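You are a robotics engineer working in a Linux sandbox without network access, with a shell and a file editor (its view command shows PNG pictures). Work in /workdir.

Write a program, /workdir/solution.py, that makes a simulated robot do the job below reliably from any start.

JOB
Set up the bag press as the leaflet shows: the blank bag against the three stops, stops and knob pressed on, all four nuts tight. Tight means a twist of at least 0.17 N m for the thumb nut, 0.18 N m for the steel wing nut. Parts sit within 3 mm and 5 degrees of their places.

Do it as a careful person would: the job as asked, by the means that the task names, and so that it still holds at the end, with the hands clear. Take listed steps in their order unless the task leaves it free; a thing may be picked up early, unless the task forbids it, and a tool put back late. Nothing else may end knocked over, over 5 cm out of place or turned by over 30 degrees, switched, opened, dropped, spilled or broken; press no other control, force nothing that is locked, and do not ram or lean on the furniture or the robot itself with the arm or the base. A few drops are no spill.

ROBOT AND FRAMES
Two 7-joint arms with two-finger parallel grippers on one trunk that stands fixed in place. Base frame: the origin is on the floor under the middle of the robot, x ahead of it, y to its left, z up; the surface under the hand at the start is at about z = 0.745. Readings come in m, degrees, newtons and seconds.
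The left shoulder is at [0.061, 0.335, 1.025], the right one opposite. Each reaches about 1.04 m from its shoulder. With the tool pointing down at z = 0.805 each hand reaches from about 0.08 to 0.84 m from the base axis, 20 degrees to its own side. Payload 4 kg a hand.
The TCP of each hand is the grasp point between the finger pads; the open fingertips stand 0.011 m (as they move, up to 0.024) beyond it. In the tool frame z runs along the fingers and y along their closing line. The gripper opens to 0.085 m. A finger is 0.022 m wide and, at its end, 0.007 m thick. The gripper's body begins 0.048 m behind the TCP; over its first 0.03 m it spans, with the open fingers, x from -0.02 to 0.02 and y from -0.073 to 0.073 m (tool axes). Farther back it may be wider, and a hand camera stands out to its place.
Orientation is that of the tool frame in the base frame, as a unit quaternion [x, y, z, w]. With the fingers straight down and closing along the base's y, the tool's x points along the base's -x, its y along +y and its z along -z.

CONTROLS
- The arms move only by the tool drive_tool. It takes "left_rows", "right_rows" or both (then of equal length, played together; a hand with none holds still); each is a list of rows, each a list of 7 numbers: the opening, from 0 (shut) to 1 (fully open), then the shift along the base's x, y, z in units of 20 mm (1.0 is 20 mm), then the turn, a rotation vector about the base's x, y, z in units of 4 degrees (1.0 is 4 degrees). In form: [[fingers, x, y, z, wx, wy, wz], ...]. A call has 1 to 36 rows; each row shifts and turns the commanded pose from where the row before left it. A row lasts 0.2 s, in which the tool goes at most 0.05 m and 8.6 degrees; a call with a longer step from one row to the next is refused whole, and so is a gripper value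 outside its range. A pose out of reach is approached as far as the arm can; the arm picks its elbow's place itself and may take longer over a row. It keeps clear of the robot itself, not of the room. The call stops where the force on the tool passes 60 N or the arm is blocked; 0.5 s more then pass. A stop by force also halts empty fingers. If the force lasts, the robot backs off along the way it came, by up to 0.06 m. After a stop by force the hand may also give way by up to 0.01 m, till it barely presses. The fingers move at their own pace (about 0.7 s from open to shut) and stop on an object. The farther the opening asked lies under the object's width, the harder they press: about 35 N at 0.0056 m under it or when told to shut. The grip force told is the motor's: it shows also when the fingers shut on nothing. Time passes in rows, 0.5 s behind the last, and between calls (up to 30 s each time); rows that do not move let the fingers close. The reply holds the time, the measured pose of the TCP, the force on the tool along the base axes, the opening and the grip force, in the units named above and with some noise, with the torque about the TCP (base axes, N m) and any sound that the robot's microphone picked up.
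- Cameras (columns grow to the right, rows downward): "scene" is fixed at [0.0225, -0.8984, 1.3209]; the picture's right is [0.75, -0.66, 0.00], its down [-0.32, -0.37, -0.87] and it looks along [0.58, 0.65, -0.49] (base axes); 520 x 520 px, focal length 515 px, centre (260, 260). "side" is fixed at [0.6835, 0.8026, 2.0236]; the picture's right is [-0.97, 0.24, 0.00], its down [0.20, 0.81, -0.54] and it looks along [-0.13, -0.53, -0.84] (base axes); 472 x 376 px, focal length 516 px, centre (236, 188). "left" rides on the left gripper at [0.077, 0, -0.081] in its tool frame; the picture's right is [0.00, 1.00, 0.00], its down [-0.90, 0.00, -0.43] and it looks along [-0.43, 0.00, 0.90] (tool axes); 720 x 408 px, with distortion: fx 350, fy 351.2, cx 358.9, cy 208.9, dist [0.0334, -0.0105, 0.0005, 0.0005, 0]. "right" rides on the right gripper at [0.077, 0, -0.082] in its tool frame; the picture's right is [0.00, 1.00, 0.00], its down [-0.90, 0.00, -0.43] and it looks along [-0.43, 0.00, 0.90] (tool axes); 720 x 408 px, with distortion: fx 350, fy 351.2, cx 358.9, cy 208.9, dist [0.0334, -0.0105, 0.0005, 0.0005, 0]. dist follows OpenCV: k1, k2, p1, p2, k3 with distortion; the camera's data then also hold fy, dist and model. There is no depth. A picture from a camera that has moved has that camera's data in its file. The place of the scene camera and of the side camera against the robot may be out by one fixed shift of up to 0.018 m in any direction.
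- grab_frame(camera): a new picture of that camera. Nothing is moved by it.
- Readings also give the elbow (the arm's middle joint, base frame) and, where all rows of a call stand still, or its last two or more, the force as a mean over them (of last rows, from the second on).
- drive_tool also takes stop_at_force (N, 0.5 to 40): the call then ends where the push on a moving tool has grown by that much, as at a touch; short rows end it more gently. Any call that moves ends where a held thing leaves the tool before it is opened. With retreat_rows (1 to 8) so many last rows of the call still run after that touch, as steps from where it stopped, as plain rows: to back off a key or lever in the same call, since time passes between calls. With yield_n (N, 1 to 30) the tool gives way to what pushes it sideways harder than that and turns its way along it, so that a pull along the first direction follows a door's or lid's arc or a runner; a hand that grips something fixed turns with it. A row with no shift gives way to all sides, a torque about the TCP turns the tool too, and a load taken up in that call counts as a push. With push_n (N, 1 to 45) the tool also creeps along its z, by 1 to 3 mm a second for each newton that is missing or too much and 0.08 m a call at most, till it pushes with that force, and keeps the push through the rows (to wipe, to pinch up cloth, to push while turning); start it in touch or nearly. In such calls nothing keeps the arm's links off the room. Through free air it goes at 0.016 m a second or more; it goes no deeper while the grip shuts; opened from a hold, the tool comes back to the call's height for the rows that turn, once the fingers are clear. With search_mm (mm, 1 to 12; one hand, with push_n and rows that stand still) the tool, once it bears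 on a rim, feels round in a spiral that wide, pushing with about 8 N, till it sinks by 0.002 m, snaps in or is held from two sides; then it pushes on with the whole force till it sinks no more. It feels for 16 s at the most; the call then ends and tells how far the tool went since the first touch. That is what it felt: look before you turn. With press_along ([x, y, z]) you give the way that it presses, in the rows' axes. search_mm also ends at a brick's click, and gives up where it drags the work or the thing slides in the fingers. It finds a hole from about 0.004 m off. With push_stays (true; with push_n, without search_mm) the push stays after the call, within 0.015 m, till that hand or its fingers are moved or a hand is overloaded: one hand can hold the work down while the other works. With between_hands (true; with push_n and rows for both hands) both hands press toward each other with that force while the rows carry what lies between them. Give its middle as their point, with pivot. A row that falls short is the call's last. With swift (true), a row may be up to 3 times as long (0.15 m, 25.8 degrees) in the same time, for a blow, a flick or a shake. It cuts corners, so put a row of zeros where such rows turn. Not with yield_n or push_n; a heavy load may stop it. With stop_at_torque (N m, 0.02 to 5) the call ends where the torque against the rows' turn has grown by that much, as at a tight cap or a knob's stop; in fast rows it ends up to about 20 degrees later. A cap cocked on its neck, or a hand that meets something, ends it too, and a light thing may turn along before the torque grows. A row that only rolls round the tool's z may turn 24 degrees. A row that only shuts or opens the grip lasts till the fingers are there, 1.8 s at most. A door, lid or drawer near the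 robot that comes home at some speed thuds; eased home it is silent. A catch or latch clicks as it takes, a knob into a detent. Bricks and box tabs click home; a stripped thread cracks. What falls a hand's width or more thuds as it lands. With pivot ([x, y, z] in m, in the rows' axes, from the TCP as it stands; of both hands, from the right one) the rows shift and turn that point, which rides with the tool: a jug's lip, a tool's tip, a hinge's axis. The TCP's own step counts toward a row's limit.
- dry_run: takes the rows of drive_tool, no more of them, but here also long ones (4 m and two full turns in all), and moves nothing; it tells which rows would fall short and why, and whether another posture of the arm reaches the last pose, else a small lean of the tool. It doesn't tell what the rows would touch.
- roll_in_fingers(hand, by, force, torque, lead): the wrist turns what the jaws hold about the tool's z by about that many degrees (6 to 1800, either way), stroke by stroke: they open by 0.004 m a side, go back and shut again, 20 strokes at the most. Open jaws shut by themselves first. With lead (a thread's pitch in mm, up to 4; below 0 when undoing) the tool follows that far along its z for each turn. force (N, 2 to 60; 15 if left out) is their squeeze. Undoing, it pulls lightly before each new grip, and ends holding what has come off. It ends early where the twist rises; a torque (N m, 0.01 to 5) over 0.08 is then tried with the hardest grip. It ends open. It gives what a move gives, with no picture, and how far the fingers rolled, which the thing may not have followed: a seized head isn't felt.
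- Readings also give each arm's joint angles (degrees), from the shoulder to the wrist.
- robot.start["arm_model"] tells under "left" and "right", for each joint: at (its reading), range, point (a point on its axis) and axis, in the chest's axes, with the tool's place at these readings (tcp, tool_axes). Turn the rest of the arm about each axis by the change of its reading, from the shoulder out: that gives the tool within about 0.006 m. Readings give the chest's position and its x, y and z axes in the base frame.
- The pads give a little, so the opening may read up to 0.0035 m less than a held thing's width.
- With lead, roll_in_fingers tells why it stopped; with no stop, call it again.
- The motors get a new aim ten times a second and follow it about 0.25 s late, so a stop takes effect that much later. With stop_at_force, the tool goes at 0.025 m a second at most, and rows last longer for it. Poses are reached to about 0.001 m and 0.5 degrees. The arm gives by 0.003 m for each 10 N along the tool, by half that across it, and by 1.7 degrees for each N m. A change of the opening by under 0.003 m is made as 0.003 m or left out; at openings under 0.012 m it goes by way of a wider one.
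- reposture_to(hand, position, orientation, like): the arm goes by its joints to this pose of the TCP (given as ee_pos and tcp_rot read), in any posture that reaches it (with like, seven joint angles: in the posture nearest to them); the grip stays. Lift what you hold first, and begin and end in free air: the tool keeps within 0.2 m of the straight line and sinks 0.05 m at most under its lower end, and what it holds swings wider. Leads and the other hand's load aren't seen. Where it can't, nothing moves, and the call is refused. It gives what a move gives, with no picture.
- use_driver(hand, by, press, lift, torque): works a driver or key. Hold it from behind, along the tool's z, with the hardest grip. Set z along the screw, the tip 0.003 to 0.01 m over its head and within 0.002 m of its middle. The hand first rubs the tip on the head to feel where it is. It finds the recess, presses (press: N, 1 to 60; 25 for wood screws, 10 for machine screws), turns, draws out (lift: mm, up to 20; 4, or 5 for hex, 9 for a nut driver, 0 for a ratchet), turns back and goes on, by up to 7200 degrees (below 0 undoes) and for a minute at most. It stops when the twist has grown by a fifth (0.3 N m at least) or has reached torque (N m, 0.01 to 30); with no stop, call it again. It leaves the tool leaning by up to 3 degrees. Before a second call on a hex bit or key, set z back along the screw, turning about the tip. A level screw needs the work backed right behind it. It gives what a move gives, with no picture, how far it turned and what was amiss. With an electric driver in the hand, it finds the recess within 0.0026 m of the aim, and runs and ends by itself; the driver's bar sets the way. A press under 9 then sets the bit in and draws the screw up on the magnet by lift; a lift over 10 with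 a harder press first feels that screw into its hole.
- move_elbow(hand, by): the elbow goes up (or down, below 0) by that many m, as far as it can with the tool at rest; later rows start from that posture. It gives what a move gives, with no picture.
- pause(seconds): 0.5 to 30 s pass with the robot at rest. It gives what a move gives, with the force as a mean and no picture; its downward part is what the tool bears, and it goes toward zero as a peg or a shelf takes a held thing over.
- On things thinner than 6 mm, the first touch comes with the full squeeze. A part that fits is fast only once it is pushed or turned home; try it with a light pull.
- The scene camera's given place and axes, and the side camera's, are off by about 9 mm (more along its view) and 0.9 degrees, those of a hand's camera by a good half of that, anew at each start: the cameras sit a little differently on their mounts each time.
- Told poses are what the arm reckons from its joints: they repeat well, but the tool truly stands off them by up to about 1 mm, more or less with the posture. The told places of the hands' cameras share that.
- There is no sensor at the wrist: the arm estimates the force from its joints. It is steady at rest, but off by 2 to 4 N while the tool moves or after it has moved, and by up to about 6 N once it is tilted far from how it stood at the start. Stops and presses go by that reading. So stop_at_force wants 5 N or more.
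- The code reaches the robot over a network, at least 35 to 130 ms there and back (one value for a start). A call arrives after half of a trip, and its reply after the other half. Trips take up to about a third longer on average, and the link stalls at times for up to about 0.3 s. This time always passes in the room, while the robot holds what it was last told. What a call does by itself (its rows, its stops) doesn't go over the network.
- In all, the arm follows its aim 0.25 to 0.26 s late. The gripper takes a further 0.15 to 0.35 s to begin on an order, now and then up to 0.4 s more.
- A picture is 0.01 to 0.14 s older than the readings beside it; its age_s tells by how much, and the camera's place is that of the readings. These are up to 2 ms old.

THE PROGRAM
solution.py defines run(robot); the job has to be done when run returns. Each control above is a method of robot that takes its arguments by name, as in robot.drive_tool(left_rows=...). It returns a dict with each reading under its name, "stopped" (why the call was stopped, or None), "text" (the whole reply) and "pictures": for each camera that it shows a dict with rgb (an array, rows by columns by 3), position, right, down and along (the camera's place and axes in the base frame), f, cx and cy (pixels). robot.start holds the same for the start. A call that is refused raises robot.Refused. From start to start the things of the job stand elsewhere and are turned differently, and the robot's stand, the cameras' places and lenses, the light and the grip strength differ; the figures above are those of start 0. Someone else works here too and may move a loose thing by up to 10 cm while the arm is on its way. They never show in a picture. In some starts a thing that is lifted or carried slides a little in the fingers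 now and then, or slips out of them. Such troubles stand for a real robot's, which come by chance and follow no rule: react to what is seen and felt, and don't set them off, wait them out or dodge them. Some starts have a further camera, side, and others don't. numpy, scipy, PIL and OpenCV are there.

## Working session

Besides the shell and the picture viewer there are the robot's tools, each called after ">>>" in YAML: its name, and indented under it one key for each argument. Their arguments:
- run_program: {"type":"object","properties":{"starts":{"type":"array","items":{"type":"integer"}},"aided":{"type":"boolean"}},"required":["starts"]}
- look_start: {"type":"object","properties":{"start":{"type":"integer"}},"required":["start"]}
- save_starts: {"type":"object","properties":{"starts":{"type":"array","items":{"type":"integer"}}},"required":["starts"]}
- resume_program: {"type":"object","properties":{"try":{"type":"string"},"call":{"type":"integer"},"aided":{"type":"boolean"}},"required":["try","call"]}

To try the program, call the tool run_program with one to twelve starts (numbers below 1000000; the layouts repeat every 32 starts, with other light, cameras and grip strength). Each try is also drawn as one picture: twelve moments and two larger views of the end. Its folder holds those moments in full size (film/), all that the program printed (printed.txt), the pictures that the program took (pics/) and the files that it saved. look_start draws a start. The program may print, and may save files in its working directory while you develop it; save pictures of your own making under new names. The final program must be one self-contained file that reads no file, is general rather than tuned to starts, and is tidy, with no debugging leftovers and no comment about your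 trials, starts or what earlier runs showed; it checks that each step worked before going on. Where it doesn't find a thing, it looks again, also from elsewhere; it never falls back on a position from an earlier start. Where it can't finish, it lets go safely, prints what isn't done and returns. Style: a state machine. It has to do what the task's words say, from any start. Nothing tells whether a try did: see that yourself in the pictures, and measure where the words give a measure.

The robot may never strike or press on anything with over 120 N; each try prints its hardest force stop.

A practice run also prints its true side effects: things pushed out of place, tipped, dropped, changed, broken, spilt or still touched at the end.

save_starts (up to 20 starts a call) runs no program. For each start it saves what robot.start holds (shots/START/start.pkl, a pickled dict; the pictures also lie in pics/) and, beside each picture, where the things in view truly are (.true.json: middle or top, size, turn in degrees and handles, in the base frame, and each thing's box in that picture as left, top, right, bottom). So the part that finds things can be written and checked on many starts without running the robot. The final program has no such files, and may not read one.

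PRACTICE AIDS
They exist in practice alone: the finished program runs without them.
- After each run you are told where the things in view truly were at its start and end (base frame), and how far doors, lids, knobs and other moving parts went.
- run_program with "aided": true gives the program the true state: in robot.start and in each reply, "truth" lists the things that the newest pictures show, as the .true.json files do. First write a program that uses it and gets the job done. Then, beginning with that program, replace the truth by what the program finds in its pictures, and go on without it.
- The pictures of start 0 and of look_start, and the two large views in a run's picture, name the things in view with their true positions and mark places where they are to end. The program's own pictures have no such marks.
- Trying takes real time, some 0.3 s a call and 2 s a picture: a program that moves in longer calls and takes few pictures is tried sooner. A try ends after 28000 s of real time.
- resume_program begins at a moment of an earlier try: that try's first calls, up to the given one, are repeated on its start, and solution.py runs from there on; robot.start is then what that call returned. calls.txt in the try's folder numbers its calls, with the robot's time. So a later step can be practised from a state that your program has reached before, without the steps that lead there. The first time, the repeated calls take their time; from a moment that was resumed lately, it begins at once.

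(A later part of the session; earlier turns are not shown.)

```bash
cd /workdir && cat src/g_plan.py
```

```text
# ---------------------------------------------------------------- planning ways and looks

SIGHT = np.array([-np.sin(np.radians(19)), 0, np.cos(np.radians(19))])


def route(world, arm, goal, load=None):
    """Waypoints from the arm's aim to the goal that keep the hand and its load clear of everything, or None."""
    hand = hand_boxes(max(arm.opening, arm.asked_opening), min(arm.opening, arm.asked_opening))

    def clearance(pose):
        if load is None:
            return world.clearance(hand, pose)
        return min(world.clearance(hand, pose, load), world.clearance(load.shape.boxes, pose @ load.in_hand, load))

    def above(pose, z, back):
        p = np.r_[pose.p[:2] + back * unit(arm.shoulder + 0.3 * X - pose.p)[:2], max(z, pose.p[2])]
        return Pose(p, pose.R)

    start = arm.aim
    ends = [(end.p, clearance(end)) for end in (start, goal)]
    enough = min(0.018, 0.005 + 0.08 * distance(start, goal))
    ways = [[goal]] + [[above(start, z, back), above(goal, z, back), goal]
                       for z in (0.84, 0.87, 0.91, 0.96, 1.02, 1.08) for back in (0, 0.06, 0.15)]
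    for way in ways:
        poses = [pose for pose, _ in arm.course(way, 0.015, 6)]
        spans = arm.posture(np.array([pose.p for pose in poses]), np.array([pose.R for pose in poses]))[0]
        if 0.25 < spans.min() and spans.max() < 0.73 and all(
                clearance(pose) >= min(enough, *(gap - MM + 0.2 * np.linalg.norm(pose.p - p) for p, gap in ends)) for pose in poses):
            return way
    return None


def viewpoint(world, arm, target, span, yaw=None, *but, along=Z):
    """A pose of the tool from which its camera sees the target, or None: about this far off, with this yaw, along this line."""
    options = []
    for new_yaw, tip, more in itertools.product(range(-180, 180, 15), (-20, -10, 0, 10, 20), (0, 0.04, 0.1)):
        for away in (0, 12, 24, 36):
            outward = np.cross(unit((target - arm.shoulder) * (1, 1, 0)), Z)
            R = turn(outward, away) @ turn(Z, new_yaw) @ turn(Y, -tip) @ DOWN
            turned = abs(wrap(new_yaw - (arm.yaw if yaw is None else yaw))) / (150 if yaw is None else 20)
            options.append((target - R @ (CAMERA_PLACE + (span + more) * SIGHT), R, turned + abs(tip) / 30 + away / 15 + more / 0.04))
    p, R, cost = map(np.array, zip(*options))
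    cost += arm.strain(p, R) + 5 * ramp(np.abs(R @ SIGHT @ along), 0.6, 0.25)
    around = target + box(-12, 12, -12, 12, 0, 5) * MM
    for i in np.argsort(cost)[:min(400, np.isfinite(cost).sum())]:
        pose = Pose(p[i], R[i])
        if world.clearance(hand_boxes(FULL_OPENING), pose, enough=0.03) >= 0.025 and not any(
                thing.shape.hides(thing.pose.inv(around), thing.pose.inv(pose(CAMERA_PLACE))).any()
                for thing in world.others(*but) if thing.shape.radius > 0.05 and thing.shape.gaps(thing.pose.inv([target]))[0] > 0.02):
            return pose
    return None


# ---------------------------------------------------------------- planning grasps

PLAY = 5 * MM
HOVER = 0.05
# Ways to open the fingers round a thing, the roomiest first: play on each side, shift along the closing line, and a cost.
GAPES = [(PLAY, 0, 0), (3 * MM, 0, 0.7), (3.5 * MM, 2 * MM, 1.5), (3.5 * MM, -2 * MM, 1.5)]


def footing(kind, grasps, pose, level, easy_lean):
    """By grasp and by the thing's symmetry: what the tool's lean costs; infinite where the hand would meet this level."""
    p, R = grasps.at([pose @ same for same in kind.same])
    lean = np.degrees(np.arccos(np.clip(-R[..., 2, 2], -1, 1)))
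    cost = np.where((lean < 2.6 * easy_lean) & (np.abs(R[..., 2, 1]) < 0.5), (lean / easy_lean) ** 2, np.inf)
    for width in np.unique(grasps.width):
        chosen = np.isfinite(cost) & (grasps.width == width)[:, None]
        heights = p[chosen][:, 2:] + R[chosen][:, 2] @ box_corners(hand_boxes(width + 2 * PLAY, width)).T - level
        cost[chosen] += np.where((heights[:, :48].min(1) > 1.4 * MM) & (heights[:, 48:].min(1) > 8 * MM), 0, np.inf)
    return cost


def way_out(tool):
    """The direction nearest to upward in which the fingers can leave what lies between them."""
    return unit(Z - tool.R[:, 1] * tool.R[2, 1])


def roomiest_gape(world, tool, width, *but):
    """How the fingers can open at this pose and leave it: (play, shift, cost), with an infinite cost if they cannot."""
    for play, shift, cost in GAPES:
        boxes, pose = hand_boxes(width + 2 * play, width), tool.shifted(shift * tool.R[:, 1])
        body = world.clearance(boxes[6:], pose, *but) - 4 * MM
        if body < -2 * MM:
            break
        gap = min(body, world.clearance(boxes[:6], pose, *but))
        if gap > 0.7 * MM:
            gap = min(gap, *(world.clearance(boxes, pose.shifted(rise * way_out(pose)), *but) for rise in (0.012, 0.03)))
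        if gap > 0.7 * MM:
            return play, shift, cost + ramp(gap, 4 * MM, MM)
    return 0.0, 0.0, np.inf


def steadiness(kind, resting):
    """How steadily the thing stands like this: the width of its foot against its height."""
    corners = resting(kind.shape.corners)
    foot = corners[corners[:, 2] < 0.3 * MM, :2]
    return min(np.ptp(foot @ turn(Z, yaw)[:2, 0]) for yaw in range(0, 180, 10)) / corners[:, 2].max()


class End:
    """One end of a transfer: what each grasp costs an arm with the thing at this pose."""

    def __init__(self, world, arm, thing, grasps, pose, cost, rise=HOVER):
        self.world, self.arm, self.thing, self.grasps = world, arm, thing, grasps
        self.poses = [pose @ same for same in thing.kind.same]
        self.cost, self.gapes = cost.copy(), {}
        rows, columns = np.nonzero(np.isfinite(cost))
        rotations = np.array([pose.R for pose in self.poses])[columns]
        p = np.array([pose.p for pose in self.poses])[columns] + np.einsum("nij,nj->ni", rotations, grasps.p[rows])
        R = rotations @ grasps.R[rows]
        self.cost[rows, columns] += np.maximum(arm.strain(p, R), arm.strain(p + rise * Z, R))

    def best(self, grasp):
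        """The thing's pose that suits the grasp best, with the fingers' play and shift there."""
        column = self.cost[grasp].argmin()
        return self.poses[column], *self.gapes[grasp, column]

    def check(self, grasp):
        """Charges the grasp for how near the hand comes to other things; tells whether that was known already."""
        column = self.cost[grasp].argmin()
        if (grasp, column) in self.gapes:
            return True
        tool = self.poses[column] @ self.grasps[grasp]
        *self.gapes[grasp, column], cost = roomiest_gape(self.world, tool, self.grasps.width[grasp], self.thing)
        self.cost[grasp, column] += cost
        return False


@dataclasses.dataclass
class Transfer:
    """How an arm takes a thing from one pose to another; `take` and `hold` are the tool's poses in the thing's frame."""
    arm: Arm
    start: Pose
    goal: Pose
    take: Pose
    hold: Pose
    width: float
    first_opening: float
    last_opening: float
    cost: float
    final: bool = True
    rough: bool = False


def grasp_costs(start, goal):
    return start.grasps.cost + start.cost.min(1) + goal.cost.min(1)


def cheapest_transfer(start, goal, limit=np.inf):
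    """The cheapest transfer between two ends of one arm, or None if there is none under the limit."""
    while True:
        total = grasp_costs(start, goal)
        grasp = total.argmin()
        if total[grasp] >= limit:
            return None
        if start.check(grasp) and goal.check(grasp):
            (first, play, shift), (last, last_play, last_shift) = start.best(grasp), goal.best(grasp)
            width = goal.grasps.width[grasp]
            return Transfer(start.arm, first, last, start.grasps[grasp] @ Pose(shift * Y), goal.grasps[grasp], width,
                            start.grasps.width[grasp] + 2 * play, width + 2 * (last_play - abs(last_shift)), total[grasp])


def turns_of(kind, resting, step):
    """The resting in all its distinct turns about the upright."""
    period = 360 // sum(angle_between(same.R @ resting.R[2], resting.R[2]) < 1 for same in kind.same)
    return [placed(yaw=yaw) @ resting for yaw in range(0, period, step)]


def detours(kind, footings, goal_footing, toll):
    """For each resting, about what it costs to reach the goal from it by setting the thing down at least once more."""
    def between(a, b):
        return (kind.holds.cost + a.min(1) + b.min(1)).min()

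    hops = np.array([[between(a, b) for b in footings] for a in footings]) + toll + 1
    onward = np.array([between(a, goal_footing) for a in footings])
    for _ in range(2):
        onward = np.minimum(onward, (hops + onward).min(1))
    return (hops + onward).min(1)


def plan_transfer(world, arms, thing, goal, entry, toll):
    """The next transfer on the thing's cheapest way to the goal; every setting down on the way costs the toll."""
    kind = thing.kind
    start_footing = footing(kind, kind.takes, thing.pose, thing.pose(thing.shape.corners)[:, 2].min(), 30)
    goal_footing = footing(kind, kind.holds, goal, PLATE_LEVEL, 15)
    starts = [End(world, arm, thing, kind.takes, thing.pose, start_footing + bias) for arm, bias in arms.items()]
    goals = [End(world, arm, thing, kind.holds, goal, goal_footing, entry + 0.02) for arm in arms]
    chosen, least = None, 21 + 3 * toll
    for start, end in zip(starts, goals):
        transfer = cheapest_transfer(start, end, least)
        if transfer:
            chosen, least = transfer, transfer.cost
    if least < toll + 1 or kind is BAG:
        return chosen

    footings = [footing(kind, kind.holds, resting, 0, 30) + 1.5 * ramp(steadiness(kind, resting), 0.3, 0.05) for resting in kind.restings]
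    rest_costs, options = detours(kind, footings, goal_footing, toll), []
    wishes = [thing.place, (0.5, 0)] + [arm.easy_spot for arm in arms]
    for spot, (resting, stand, detour) in itertools.product(world.free_spots(thing, wishes), zip(kind.restings, footings, rest_costs)):
        if np.isfinite(start_footing.min(1) + stand.min(1)).any():
            for way in turns_of(kind, resting, 30):
                stages = [End(world, arm, thing, kind.holds, way.shifted(spot), stand) for arm in arms]
                onward = min(detour, *(grasp_costs(stage, end).min() for stage, end in zip(stages, goals)))
                options += [(grasp_costs(start, stage).min() + toll + onward, onward, start, stage, stages, detour)
                            for start, stage in zip(starts, stages)]
    for bound, onward, start, stage, stages, detour in sorted(options, key=lambda option: option[0])[:150]:
        if bound >= least - 0.2:
            break
        if world.has_room(thing, stage.poses[0]):
            transfer = cheapest_transfer(start, stage, least - toll - onward)
            if transfer:
                limit = min(detour, least - toll - transfer.cost)
                nexts = [cheapest_transfer(a, b, limit) for a, b in zip(stages, goals)]
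                total = transfer.cost + toll + min([detour] + [onward.cost for onward in nexts if onward])
                if total < least:
                    chosen, least, transfer.final = transfer, total, False
    return chosen


def plan_moving_aside(world, arms, thing):
    """A transfer that sets the thing down on a free spot, lying as it does now; or None."""
    kind, resting, transfers = thing.kind, nearest_resting(thing.kind, thing.pose)[0], []
    start_footing = footing(kind, kind.takes, thing.pose, thing.pose(thing.shape.corners)[:, 2].min(), 30)
    stand = footing(kind, kind.holds, resting, 0, 30)
    for arm, bias in arms.items():
        start = End(world, arm, thing, kind.takes, thing.pose, start_footing + bias)
        spot = world.free_spots(thing, [arm.easy_spot], MAT_LEVEL)[0]
        transfers += [cheapest_transfer(start, End(world, arm, thing, kind.holds, way.shifted(spot), stand), 12)
                      for way in turns_of(kind, resting, 30) if world.has_room(thing, way.shifted(spot))]
    return min((dataclasses.replace(transfer, final=False) for transfer in transfers if transfer), key=lambda it: it.cost, default=None)


def rough_grips(thing):
    """All level closing lines across the thing, whatever its faces: (cost, the tool's pose, the width)."""
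    points = thing.pose(thing.shape.points)
    low, high = points[:, 2].min(), points[:, 2].max()
    for yaw, lean, share, ahead in itertools.product(range(0, 360, 15), range(-45, 46, 15), (0.15, 0.35, 0.6), (-12, -6, 0, 6, 12)):
        R = turn(Z, yaw) @ turn(Y, lean) @ DOWN
        tips = np.r_[(thing.place + ahead * MM * turn(Z, yaw)[:, 0])[:2], low + share * (high - low) + 6 * MM * abs(R[2, 0])]
        local = (points - tips) @ R
        across = local[(np.abs(local[:, 0]) < 11 * MM) & (local[:, 2] < -MM), 1]
        if len(across) > 5 and np.ptp(across) < 0.07:
            width = np.ptp(across)
            tool = Pose(tips + R @ (0, across.min() + width / 2, -fingertip(width)), R)
            yield abs(ahead) / 6 + 3 * share + abs(lean) / 30 + width / 0.02, tool, width


def plan_rough_transfer(world, arms, thing):
    """For a thing that no proper grasp reaches: a transfer that carries it, as it lies, to a freer spot; or None."""
    options = [(cost + bias + arm.strain(np.array([tool.p, tool.p + HOVER * Z]), np.array([tool.R] * 2)).max(), arm, tool, width)
               for cost, tool, width in rough_grips(thing) for arm, bias in arms.items()]
    foot = np.r_[thing.place[:2], thing.pose(thing.shape.corners)[:, 2].min()]
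    spots = {arm: world.free_spots(thing, [arm.easy_spot], MAT_LEVEL)[0] for arm in arms}
    for cost, arm, tool, width in sorted((option for option in options if option[0] < np.inf), key=lambda option: option[0]):
        if box_gaps(tool.inv(thing.pose(thing.shape.points)), hand_boxes(width + 2 * PLAY)).min() > 2 * MM:
            play, shift, extra = roomiest_gape(world, tool, width, thing)
            yaws = (0, 45, -45, 90, -90) if np.linalg.norm(spots[arm] - foot) > 0.04 else (60, -60, 120, -120)
            for yaw in yaws * bool(extra < np.inf):
                goal, hold = thing.pose.turned(turn(Z, yaw), foot).shifted(spots[arm] - foot), thing.pose.inv @ tool
                put = goal @ hold
                if arm.strain(put.p, put.R) < 2 and roomiest_gape(world, put, width, thing)[0] == PLAY:
                    return Transfer(arm, thing.pose, goal, hold @ Pose(shift * Y), hold, width, width + 2 * play, width + 2 * PLAY,
                                    cost + extra, False, True)
    return None


def plan_righting(world, arms, nut):
    """For a wing nut that lies flat: a transfer by its wing tips that stands it up, or nearly so; or None.

    The wing tips lie so low that the fingers have to brush the ground with their corners.
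    """
    tips = nut.pose(np.array([(-19.7, 0, 18), (19.7, 0, 18)]) * MM)
    width, floor = np.linalg.norm((tips[1] - tips[0])[:2]), world.ground(tips).max()
    across = unit((tips[1] - tips[0]) * (1, 1, 0))
    ahead = np.cross(Z, across) * np.sign(np.cross(Z, across) @ nut.pose.R[:, 2])
    options = []
    for arm, bias in arms.items():
        spots = world.free_spots(nut, [nut.place, arm.easy_spot], MAT_LEVEL)
        for lean, short, spot, yaw in itertools.product(range(0, 50, 5), (0, 7, 14), spots, range(-150, 181, 30)):
            R = turn(Z, heading(ahead)) @ turn(Y, lean) @ DOWN
            corner = np.r_[tips.mean(0)[:2], floor + 4.3 * MM] + 6.35 * MM * ramp(lean, 30, 0) * ahead
            tool, swing = Pose(corner - R @ (6.35 * MM, 0, fingertip(width) - 4.65 * MM), R), nut.pose.tilt - short
            if swing - lean < 66:
                goal = Pose(R=turn(Z, yaw) @ turn(np.cross(ahead, Z), swing) @ nut.pose.R)
                goal = goal.shifted(spot - goal(nut.shape.corners)[:, 2].min() * Z)
                put = goal @ nut.pose.inv @ tool
                options.append((bias + (lean / 30) ** 2 + (short / 12) ** 2 + ((swing - lean) / 55) ** 4 + abs(yaw) / 180
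                                + np.linalg.norm(spot - nut.place) / 0.3 + arm.strain(tool.p, tool.R) + arm.strain(put.p, put.R),
                                arm, tool, goal))
    for cost, arm, tool, goal in sorted((option for option in options if option[0] < np.inf), key=lambda option: option[0])[:300]:
        (play, shift, extra), hold = roomiest_gape(world, tool.raised(3.5 * MM), width, nut), nut.pose.inv @ tool
        if extra < np.inf and roomiest_gape(world, goal @ hold, width, nut)[0] == PLAY:
            return Transfer(arm, nut.pose, goal, hold @ Pose(shift * Y), hold, width, width + 2 * play, width + 2 * PLAY, cost + extra, False)
    return None


def plan_putting_aside(world, arm, thing):
    """A pose in which the arm can set down the thing as it now holds it, or None."""
    options = []
    hand = hand_boxes(arm.opening + 2 * PLAY, arm.opening)
    for spot, resting, same, yaw in itertools.product(world.free_spots(thing, [thing.place, arm.easy_spot]),
                                                      thing.kind.restings, thing.kind.same, range(0, 360, 30)):
        pose = placed(*spot, yaw) @ resting @ same
        tool = pose @ thing.in_hand.inv
        lean = angle_between(tool.R[:, 2], -Z)
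        if lean < 70:
            options.append((lean / 20 + np.linalg.norm(spot - thing.place) / 0.2 + arm.strain(tool.p, tool.R), pose))
    for cost, pose in sorted(options, key=lambda option: option[0]):
        if np.isfinite(cost) and world.has_room(thing, pose) and world.clearance(hand, pose @ thing.in_hand.inv, thing) > 0.3 * MM:
            return pose
    return None


# ---------------------------------------------------------------- planning presses and strokes

def fingertip_stance(world, arms, point, *but, reach=np.zeros(3)):
    """An arm and a pose at which its shut fingertips stand on the point, or None; they can go on by `reach`, flat side first."""
    options, yaws = [], heading(reach) + np.array([90, -90]) if reach.any() else range(0, 360, 15)
    for (arm, bias), yaw, lean in itertools.product(arms.items(), yaws, (0, 12, -12, 22, -22, 32, -32, 42, -42)):
        R = turn(Z, yaw) @ turn(Y, lean) @ DOWN
        corner = np.array([6.35 * MM * np.sign(-R[2, 0]) * (lean != 0), 0, fingertip(0) - 4.65 * MM])
        p = point + 4.65 * MM * Z - R @ corner
        strain = arm.strain(np.array([p, p + reach, p + 0.03 * Z]), np.array([R] * 3)).max()
        options.append((bias + strain + (lean / 22) ** 2 + abs(wrap(yaw - arm.yaw)) / 360, arm, Pose(p, R)))
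    for cost, arm, pose in sorted(options, key=lambda option: option[0]):
        if np.isfinite(cost) and all(world.clearance(hand_boxes(0), pose.shifted(shift + 4 * MM * Z), *but) > 3 * MM
                                     for shift in (0 * reach, reach)):
            return arm, pose
    return None


def hover_pose(world, arm, thing, tool, landmarks):
    """A pose near this one of the tool from which its camera sees most of the landmarks past the held thing."""
    ahead = unit(tool.R[:, 0] * (1, 1, 0))
    hand, options = hand_boxes(arm.opening), [(0.0, tool)]
    for (back, aside), rise in itertools.product(((0.05, 0), (0.03, 0), (0, 0), (0.02, 0.07), (0.02, -0.07), (-0.04, 0.05), (-0.04, -0.05)),
                                                 (0, 0.03, 0.07)):
        pose = tool.shifted(-back * ahead + aside * np.cross(Z, ahead) + rise * Z)
        held, eye = pose @ thing.in_hand, pose(CAMERA_PLACE)
        if arm.strain(pose.p, pose.R) < np.inf and min(world.clearance(hand, pose, thing), world.clearance(thing.shape.boxes, held, thing)) > 0.01:
            sight = pose.inv(landmarks) - CAMERA_PLACE
            shown = (np.abs(np.degrees(np.arctan2(-sight[:, 0], sight[:, 2])) - 25) < 27) & (np.abs(sight[:, 1]) < 0.9 * sight[:, 2])
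            for shape, at in ((thing.shape, held), (finger_shape(round(arm.opening / MM)), pose)):
                shown &= ~shape.hides(at.inv(landmarks), at.inv(eye), 3 * MM)
            options.append(((shown * unit(eye - landmarks)[:, 2] / np.linalg.norm(sight, axis=1)).sum(), pose))
    return max(options, key=lambda option: option[0])[1]


class Strokes:
    """The tool's poses round a nut, by their yaw; the lean either turns with the nut or stays toward the shoulder."""

    def __init__(self, world, arm, nut, height, opening, lean, carried):
        self.arm, self.lean, self.carried = arm, lean, carried
        self.tips, self.reach = nut.pose.p + height * Z, fingertip(0.022)
        self.outward = unit((nut.pose.p - arm.shoulder) * (1, 1, 0))
        yaws = heading(self.outward) + np.arange(-160, 161, 10)
        poses = [self.at(yaw) for yaw in yaws]
        free = [arm.strain(pose.p, pose.R) < 2.6 and abs(arm.winding(pose, yaw)) < 166
                and world.clearance(hand_boxes(opening), pose, nut) > 2 * MM for pose, yaw in zip(poses, yaws)]
        runs = [[yaw for _, yaw in run] for ok, run in itertools.groupby(zip(free, yaws), key=lambda pair: pair[0]) if ok]
        run = max(runs, key=len, default=[0])
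        self.last, self.first = run[0], run[-1]

    def at(self, yaw, rise=0.0):
        if self.carried:
            R = turn(Z, yaw) @ turn(Y, self.lean) @ DOWN
        else:
            R = turn(np.cross(self.outward, Z), self.lean) @ turn(Z, yaw) @ DOWN
        return Pose(self.tips + rise * Z - self.reach * R[:, 2], R)

    def sweep(self, start, end, rise, gently=False, **options):
        """Turns the tool from one yaw to another."""
        step = 8 if gently or self.carried and self.lean else 20
        yaws = np.linspace(start, end, 2 + int(abs(end - start) / step))
        self.arm.move(self.at(start, rise)) if distance(self.arm.aim, self.at(start, rise)) > 0.2 * MM else None
        return self.arm.move(*[self.at(yaw, rise) for yaw in yaws[1:]], swing=step + 0.3, **options)


def plan_strokes(world, arms, nut, height, opening, carried):
    """The widest and least leaning strokes that an arm can make round the nut, or None."""
    leans = (0, -10, -16, -22, -28, 22) if carried else (0, 4, 8, 12, 16)
    enough = 60 if carried else 230
    options = []
    for (arm, bias), lean in itertools.product(arms.items(), leans):
        strokes = Strokes(world, arm, nut, height, opening, lean, carried)
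        if strokes.first - strokes.last >= enough:
            options.append((bias + abs(lean) / 6 + 300 / (strokes.first - strokes.last), strokes))
    return min(options, key=lambda option: option[0], default=(0, None))[1]
```

```bash
cd /workdir && sed -n 1,345p src/h_job.py
```

```text
# ---------------------------------------------------------------- the job

# Places to look at (mm, plate's frame), each with the yaw of the hand.
SURVEY = {"left": [(-330, -60, -90), (-330, 90, 0), (-330, -70, 0), (-330, 230, 90), (-350, 270, 0), (-330, -40, 90),
                   (-110, 30, 45), (-60, 230, 150)],
          "right": [(360, -80, -90), (380, 200, -90), (380, 210, 0), (380, 30, 0), (380, -120, 0), (360, -50, 90),
                    (20, 0, -45), (150, 230, -150)]}
SEARCH_SPOTS = [(100, -160), (300, -130), (470, -130), (470, 60), (300, 60), (470, 260), (300, 260), (100, 60)]
SEARCH_YAWS = [-45, 45, 110]
PINS_OF = {PLATE: PLATE_PINS, BAR: BAR_PINS, SCREEN: SCREEN_PINS}
BAG_CONTACTS = np.array([(-145, 2.5, 0), (-141.5, -57.5, 0), (102.5, -57.5, 0)]) * MM
THREAD_PITCH = 1 * MM
MOST_TROUBLES, MOST_ROUNDS, MOST_NUDGES = 8, 14, 12


class Trouble(Exception):
    """Something did not go as planned."""


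class Step:
    """One part to be fitted: its place on its base, and how far above that place it first meets the base (mm).

    A part that has to be pressed or screwed home stays perched above its place till then.
    """

    def __init__(self, kind, base, spot, entry, perch=0.0, yaw=0.0):
        self.kind, self.base, self.spot = kind, base, placed(*np.multiply(spot, MM), yaw)
        self.entry, self.perch = entry * MM, perch * MM
        self.troubles = self.rounds = self.stagings = self.searches = self.nudges = 0

    def covers(self, points, margin):
        """Which of these points of the base lie under the part in its place, or within the margin round it."""
        points, corners = self.spot.inv(points)[..., :2], self.kind.shape.corners[:, :2]
        return ((points > corners.min(0) - margin) & (points < corners.max(0) + margin)).all(-1)

    def pins(self):
        """The shape of the base's pins at the part's place, or None."""
        pins = [pin for pin in PINS_OF[self.base] if self.covers(pin.mean(0) * MM, 0.018)]
        return Shape(pins, step=0.7) if pins and self.kind is not BAG else None


def leaflet_steps():
    return ([Step(STOP, PLATE, (*xy, 0), 9, 3) for xy in STOP_PINS]
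            + [Step(REST, PLATE, (*xy, 0), 14) for xy in REST_PLACES]
            + [Step(BLOCK, PLATE, (*xy, 0), 40) for xy in HINGE_STUDS]
            + [Step(BAR, PLATE, (0, 95, 0), 21)]
            + [Step(KEEPER, PLATE, (*xy, 21), 19) for xy in HINGE_STUDS]
            + [Step(THUMB_NUT, PLATE, (*xy, 30), 10, 6.5) for xy in HINGE_STUDS]
            + [Step(BAG, PLATE, (19.5, -1.2, 0), 18), Step(SCREEN, BAR, (0, -95.3, 3), 19)]
            + [Step(JAW, BAR, (*xy, 23), 21) for xy in BAR_STUDS]
            + [Step(WING_NUT, BAR, (*xy, 31.3), 12.7, 9, 90) for xy in BAR_STUDS]
            + [Step(KNOB, SCREEN, (0, -85, 20), 9, 3), Step(SQUEEGEE, PLATE, (0, SLOT_Y, 0), 18)])


class Job:
    """The state machine.  A state is a method that returns the next state, or raises Trouble."""

    def __init__(self, robot):
        self.robot, self.world, self.steps = robot, World(), leaflet_steps()
        self.arms = [Arm(robot, side) for side in ("left", "right")]
        self.arm = self.thing = self.obstacle = self.transfer = self.target = self.lost = None
        self.holding = self.plate_in_doubt = False

    def run(self, state):
        while state:
            try:
                state = state()
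            except (Trouble, self.robot.Refused) as trouble:
                print(f"{self.step.kind.name}: {trouble}")
                self.step.troubles += 1
                state = None if state == self.give_up else self.recover if self.step.troubles < MOST_TROUBLES else self.give_up

    @property
    def step(self):
        return self.steps[0]

    @property
    def goal(self):
        return self.world.one(self.step.base).pose @ self.step.spot

    def favouring(self, arm, by):
        return {other: by * (other is not arm) for other in self.arms}

    def nearest_arm(self, place):
        return min(self.arms, key=lambda arm: np.linalg.norm(arm.shoulder - place))

    # ------------------------------------------------------------ moving and looking

    def use(self, arm):
        """Makes this the working arm, with the other one out of its way."""
        if self.arm not in (None, arm):
            self.park()
        self.arm = arm

    def park(self):
        self.go(Pose(self.arm.shoulder + 0.29 * X + 0.21 * self.arm.outward + 0.03 * Z, DOWN))

    def go(self, pose, opening=None):
        """Takes the hand, and what it holds, through free air to the pose."""
        arm, load = self.arm, self.thing if self.holding else None
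        if opening is not None:
            arm.asked_opening = opening
        for attempt in range(3):
            way = route(self.world, arm, pose, load)
            if way and arm.move(*way, pace=0.028 if load else 0.045) and distance(arm.aim, arm.pose) < 6 * MM:
                arm.trim()
                arm.raise_elbow()
                return
            log("go failed", bool(way), arm.reply["stopped"], pose.p - arm.pose.p)  #DEV
            arm.take_pose_as_aim()
            self.check_hold()
            arm.raise_elbow()
            if attempt or not way:
                retreat = Pose(arm.shoulder + (0.36, 0, 0.09), tool_rotation(arm.yaw))
                arm.move(*route(self.world, arm, retreat, load) or [arm.aim.raised(0.05)])
                arm.unwind()
        arm.missed.append(pose)
        raise Trouble("the arm found no way")

    def descend(self, above, below, force, pace):
        """Goes straight down from one pose to the other; tells whether it met nothing on the way."""
        return self.arm.move(above, below, pace=pace, stop_at_force=force)

    def check_hold(self):
        if self.holding and self.arm.opening < self.transfer.width - 5 * MM:
            held = self.arm.pose @ self.thing.in_hand
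            lowest = held(self.thing.shape.corners)[:, 2].min()
            self.thing.pose, self.holding = held.raised(self.world.ground(held.p[None], self.thing)[0] - lowest), False
            raise Trouble("it slipped out of the fingers")

    def look_at(self, place, span, yaw=None, *but, along=Z):
        """Two views of the place, from a little apart."""
        arm, pose = self.arm, viewpoint(self.world, self.arm, place, span, yaw, *but, along=along)
        if not pose:
            raise Trouble("there is no view of it")
        self.go(pose, FULL_OPENING)
        views = [arm.look()]
        others = [pose.shifted(side * 0.05 * pose.R[:, 1]) for side in (1, -1)]
        other = min(others, key=lambda it: arm.strain(it.p, it.R) - 99 * self.world.clearance(hand_boxes(FULL_OPENING), it))
        self.go(other if arm.strain(other.p, other.R) < np.inf else pose.raised(0.03))
        return views + [arm.look()]

    def tour(self, arm, spots, span):
        """Pictures of these spots; those that the arm cannot get to see are left out."""
        pictures = []
        for x, y, yaw in spots:
            target = self.world.plate.pose((x * MM, y * MM, 0.06 if abs(yaw) == 150 else -PLATE_THICKNESS))
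            pose = viewpoint(self.world, arm, target, span, yaw)
            if pose:
                self.use(arm)
                self.go(pose, FULL_OPENING)
                pictures.append(arm.picture())
        return pictures

    def sight_base(self, views):
        """Puts the step's base where these views show it; that cancels the errors of the arm and its camera."""
        base, pins = self.world.one(self.step.base), self.step.pins
        views = self.world.dress(views, base, *self.world.all(PINS))
        pose = slid_onto_edges(views, [base.shape, pins] if pins else [base.shape], base.pose, 8 * MM)
        if pins:
            pose, score = centred_on_pins(views, pins, pose)
        else:
            pose = fit(views, base.shape, pose, (1.5, 1.5, 0.02, 0.01, 0.01, 0.1), (3, 2, 2))
            score = edge_score(views, base.shape, pose)
        log("base", ((pose @ self.step.spot).p - self.goal.p) / MM, score)  #DEV
        show("base", views[0], (pins or base.shape, pose))  #DEV
        if score < 0.4 - 0.04 * self.step.troubles:
            self.plate_in_doubt = True
            raise Trouble(f"the {base.kind.name} is not where it was seen")
        self.plate_in_doubt |= distance(pose, base.pose) > 4 * MM
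        motion = pose @ base.pose.inv
        self.world.shift(base, motion)
        return motion

    def sight_in_place(self, views):
        """Tells whether these views show the part at the step's place or perched over it; if so, its pose is set."""
        thing, step = self.thing, self.step
        views = self.world.dress(views, thing)
        starts = [slid_onto_edges(views, [thing.shape], self.goal @ placed(z=rise, yaw=yaw), 4 * MM)
                  for rise in {0, step.perch} for yaw in (range(0, 180, 10) if step.kind is WING_NUT else [0])]
        fits = [fit(views, thing.shape, start, (2, 2, 2, 1.5, 1.5, 5), (6, 4, 3, 2, 2)) for start in starts]
        seen = best(Thing(thing.kind, pose, edge_score(views, thing.shape, pose)) for pose in fits)
        log("in place", (seen.place - self.goal(thing.shape.centre)) / MM, rotation_vector(seen.pose.R @ self.goal.R.T), seen.rating, colour_score(views, thing.kind, seen.pose))  #DEV
        show("check", views[0], (thing.shape, seen.pose))  #DEV
        if seen.rating < 0.5 or not self.at_place(seen):
            return False
        thing.pose = seen.pose
        return True

    # ------------------------------------------------------------ states: finding things

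    def find_plate(self):
        """Looks from where the hands start, from their easy postures, and then from ever higher up."""
        views = [arm.view(self.robot.start["pictures"][arm.side]) for arm in self.arms]
        for rise in (0, 0.06, 0.12):
            for arm in self.arms:
                arm.move(arm.aim.shifted(rise * (Z - arm.outward))) if rise else arm.unwind()
                views.append(arm.look())
            for view in views:
                view.grey = colour_cast(view.smooth[view.open_area > 0][::50])
            self.world.spot_plate(views)
            if self.world.plate:
                return self.survey
        return self.give_up

    def survey(self):
        """Tours the bench with both cameras, calibrates them on those pictures, and finds all the things."""
        world, views = self.world, []
        for arm in self.arms:
            pictures = self.tour(arm, SURVEY[arm.side], 0.28)
            if not calibrate(arm, pictures):
                raise Trouble(f"the {arm.side} camera does not make out its fingers")
            bench = world.plate.pose(np.random.default_rng(0).uniform((0.26, -0.18, -0.018), (0.46, 0.37, -0.018), (300, 3)) * (-arm.outward[1], 1, 1))
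            own = [arm.view(picture) for picture in pictures]
            arm.grey = colour_cast(np.vstack([view.sample(view.project(bench)[None])[0][view.sees(bench)] for view in own]))
            views += [arm.view(picture) for picture in pictures]
        world.spot_fixtures(views)
        world.spot_loose_things(views, LOOSE_KINDS)
        log_world(world)  #DEV
        return self.choose

    def choose(self):
        """Picks the part for the leaflet's next step."""
        world = self.world
        if not self.steps:
            return self.finish
        if self.plate_in_doubt:
            return self.track_plate
        if self.lost:
            return self.search_nearby
        if world.open_hunches():
            return self.follow_hunch
        if not world.loose(self.step.kind):
            return self.search
        self.step.rounds += 1
        self.thing = min(world.loose(self.step.kind), key=lambda thing: (
            not self.at_place(thing), not self.in_the_way(thing), thing.troubles, thing is not self.thing,
            thing.pose.tilt + 50 * np.linalg.norm(thing.place - self.goal.p)))
        if self.obstacle in world.things:
            self.thing = self.obstacle
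        elif not self.in_the_way(self.thing):
            self.thing = next(filter(self.in_the_way, world.loose(*SMALL_KINDS)), self.thing)
        return self.inspect if self.step.rounds <= MOST_ROUNDS else self.give_up

    def in_the_way(self, thing):
        """Whether the thing lies at, under or next to the step's place."""
        return self.step.covers((self.world.one(self.step.base).pose.inv @ thing.pose)(thing.shape.points), 8 * MM).any()

    def at_place(self, thing):
        """Whether the thing sits at the step's place, or perches over it."""
        if thing.kind is not self.step.kind:
            return False
        apart = thing.place - self.goal(thing.shape.centre)
        if thing.kind is BAG:
            return thing.pose.tilt < 20 and np.linalg.norm(apart) < 0.06
        turned = min(np.linalg.norm(rotation_vector((thing.pose @ same).R @ self.goal.R.T)) for same in thing.kind.same)
        return (np.linalg.norm(apart[:2]) < 4.5 * MM and -3 * MM < apart[2] < self.step.perch + 3 * MM
                and (thing.pose.tilt < 9 if self.step.perch else turned < 5))

    def follow_hunch(self):
        """Takes a close look at the likeliest of the patches that were unclear from afar."""
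        _, kinds, place = hunch = max(self.world.open_hunches(), key=lambda hunch: hunch[0])
        self.world.hunches = [other for other in self.world.hunches if other is not hunch]
        if viewpoint(self.world, self.nearest_arm(place), place, 0.17):
            self.use(self.nearest_arm(place))
            seen = self.world.spot_at(self.look_at(place, 0.17), kinds, place)
            log("hunch", place, seen and (seen.kind.name, seen.rating))  #DEV
        return self.choose

    def look_for(self, kind, tours):
        views = [arm.view(picture) for arm, spots in tours.items() for picture in self.tour(arm, spots, 0.26)]
        self.world.hunches = []
        for all_ways in (False, True):
            self.world.spot_loose_things(views, [kind], all_ways)
        log_world(self.world)  #DEV
        return self.choose

    def search_nearby(self):
        """Looks for a lost part round where it was last."""
        thing, self.lost = self.lost, None
        x, y, _ = self.world.plate.pose.inv(thing.place) / MM
        return self.look_for(thing.kind, {self.nearest_arm(thing.place): [(x, y - 50, 0), (x, y + 50, 0), (x - 50, y, 90), (x + 50, y, -90)]})

    def search(self):
        """Looks for the missing part over the whole bench, from new sides each time."""
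        if self.step.searches == len(SEARCH_YAWS):
            return self.give_up
        yaw = SEARCH_YAWS[self.step.searches]
        self.step.searches += 1
        return self.look_for(self.step.kind, {arm: [(x * -arm.outward[1], y, yaw * arm.outward[1]) for x, y in SEARCH_SPOTS] for arm in self.arms})

    def next_transfer(self, arms):
        world, thing, step, goal = self.world, self.thing, self.step, self.goal
        if step.kind is BAG:
            goal = goal @ Pose((3 * MM, -51.5 * MM, 59 * MM), turn(X, 90))
        if thing.kind is not step.kind or thing is self.obstacle:
            transfer = plan_moving_aside(world, arms, thing)
        elif thing.kind is WING_NUT and abs(thing.pose.R[2, 1]) > 0.6:
            transfer = plan_righting(world, arms, thing)
        else:
            transfer = plan_transfer(world, arms, thing, goal, step.entry, 3 * (1 + step.stagings))
        return transfer or plan_rough_transfer(world, arms, thing)

    def inspect(self):
        """Takes a close look at the part, with the hand that is to pick it up."""
        thing, yaw = self.thing, None
        transfer = None if self.at_place(thing) else self.next_transfer(self.favouring(self.arm, 0.3))
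        if transfer and thing.kind in SMALL_KINDS:
            yaw = yaw_and_lean((transfer.start @ transfer.take).R)[0]
        self.use(transfer.arm if transfer else self.nearest_arm(thing.place))
        views = self.look_at(thing.place, 0.15 + thing.shape.radius, yaw, thing, along=thing.telling_line)
        if thing.kind is self.step.kind and self.in_the_way(thing) and self.sight_in_place(views):
            return self.fasten
        place, line = thing.place, thing.telling_line
        there = self.world.spot_again(views, thing)
        log("inspect", thing.kind.name, there and ((thing.place - place) / MM, thing.pose.p, thing.pose.yaw, thing.pose.tilt, thing.rating))  #DEV
        show("inspect", views[0], (thing.shape, thing.pose))  #DEV
        if not there:
            self.lost = thing
            raise Trouble("it is not where it was seen")
        if self.at_place(thing):
            return self.fasten
        return self.plan if np.linalg.norm(thing.place - place) < 0.03 and abs(thing.telling_line @ line) > 0.8 else self.choose

    def plan(self):
        """Plans the part's next transfer; if no hand gets at it, its nearest neighbour is to be moved first."""
        thing = self.thing
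        self.transfer = self.next_transfer(self.favouring(self.arm, 2))
        if not self.transfer:
            self.obstacle = self.world.nearest_obstacle(thing)
            raise Trouble(f"no hand can take the {thing.kind.name}")
        log_transfer(self.transfer)  #DEV
        self.use(self.transfer.arm)
        return self.sight_bar if thing.kind is SCREEN and self.transfer.final else self.grasp

    def sight_bar(self):
        """The screen will hide the bar from the hand that carries it, so that hand looks at the bar first."""
        transfer, bar = self.transfer, self.world.one(BAR)
        views = self.look_at(bar.place, 0.2, yaw_and_lean((transfer.goal @ transfer.hold).R)[0])
        transfer.goal = self.sight_base(views) @ transfer.goal
        return self.grasp
```

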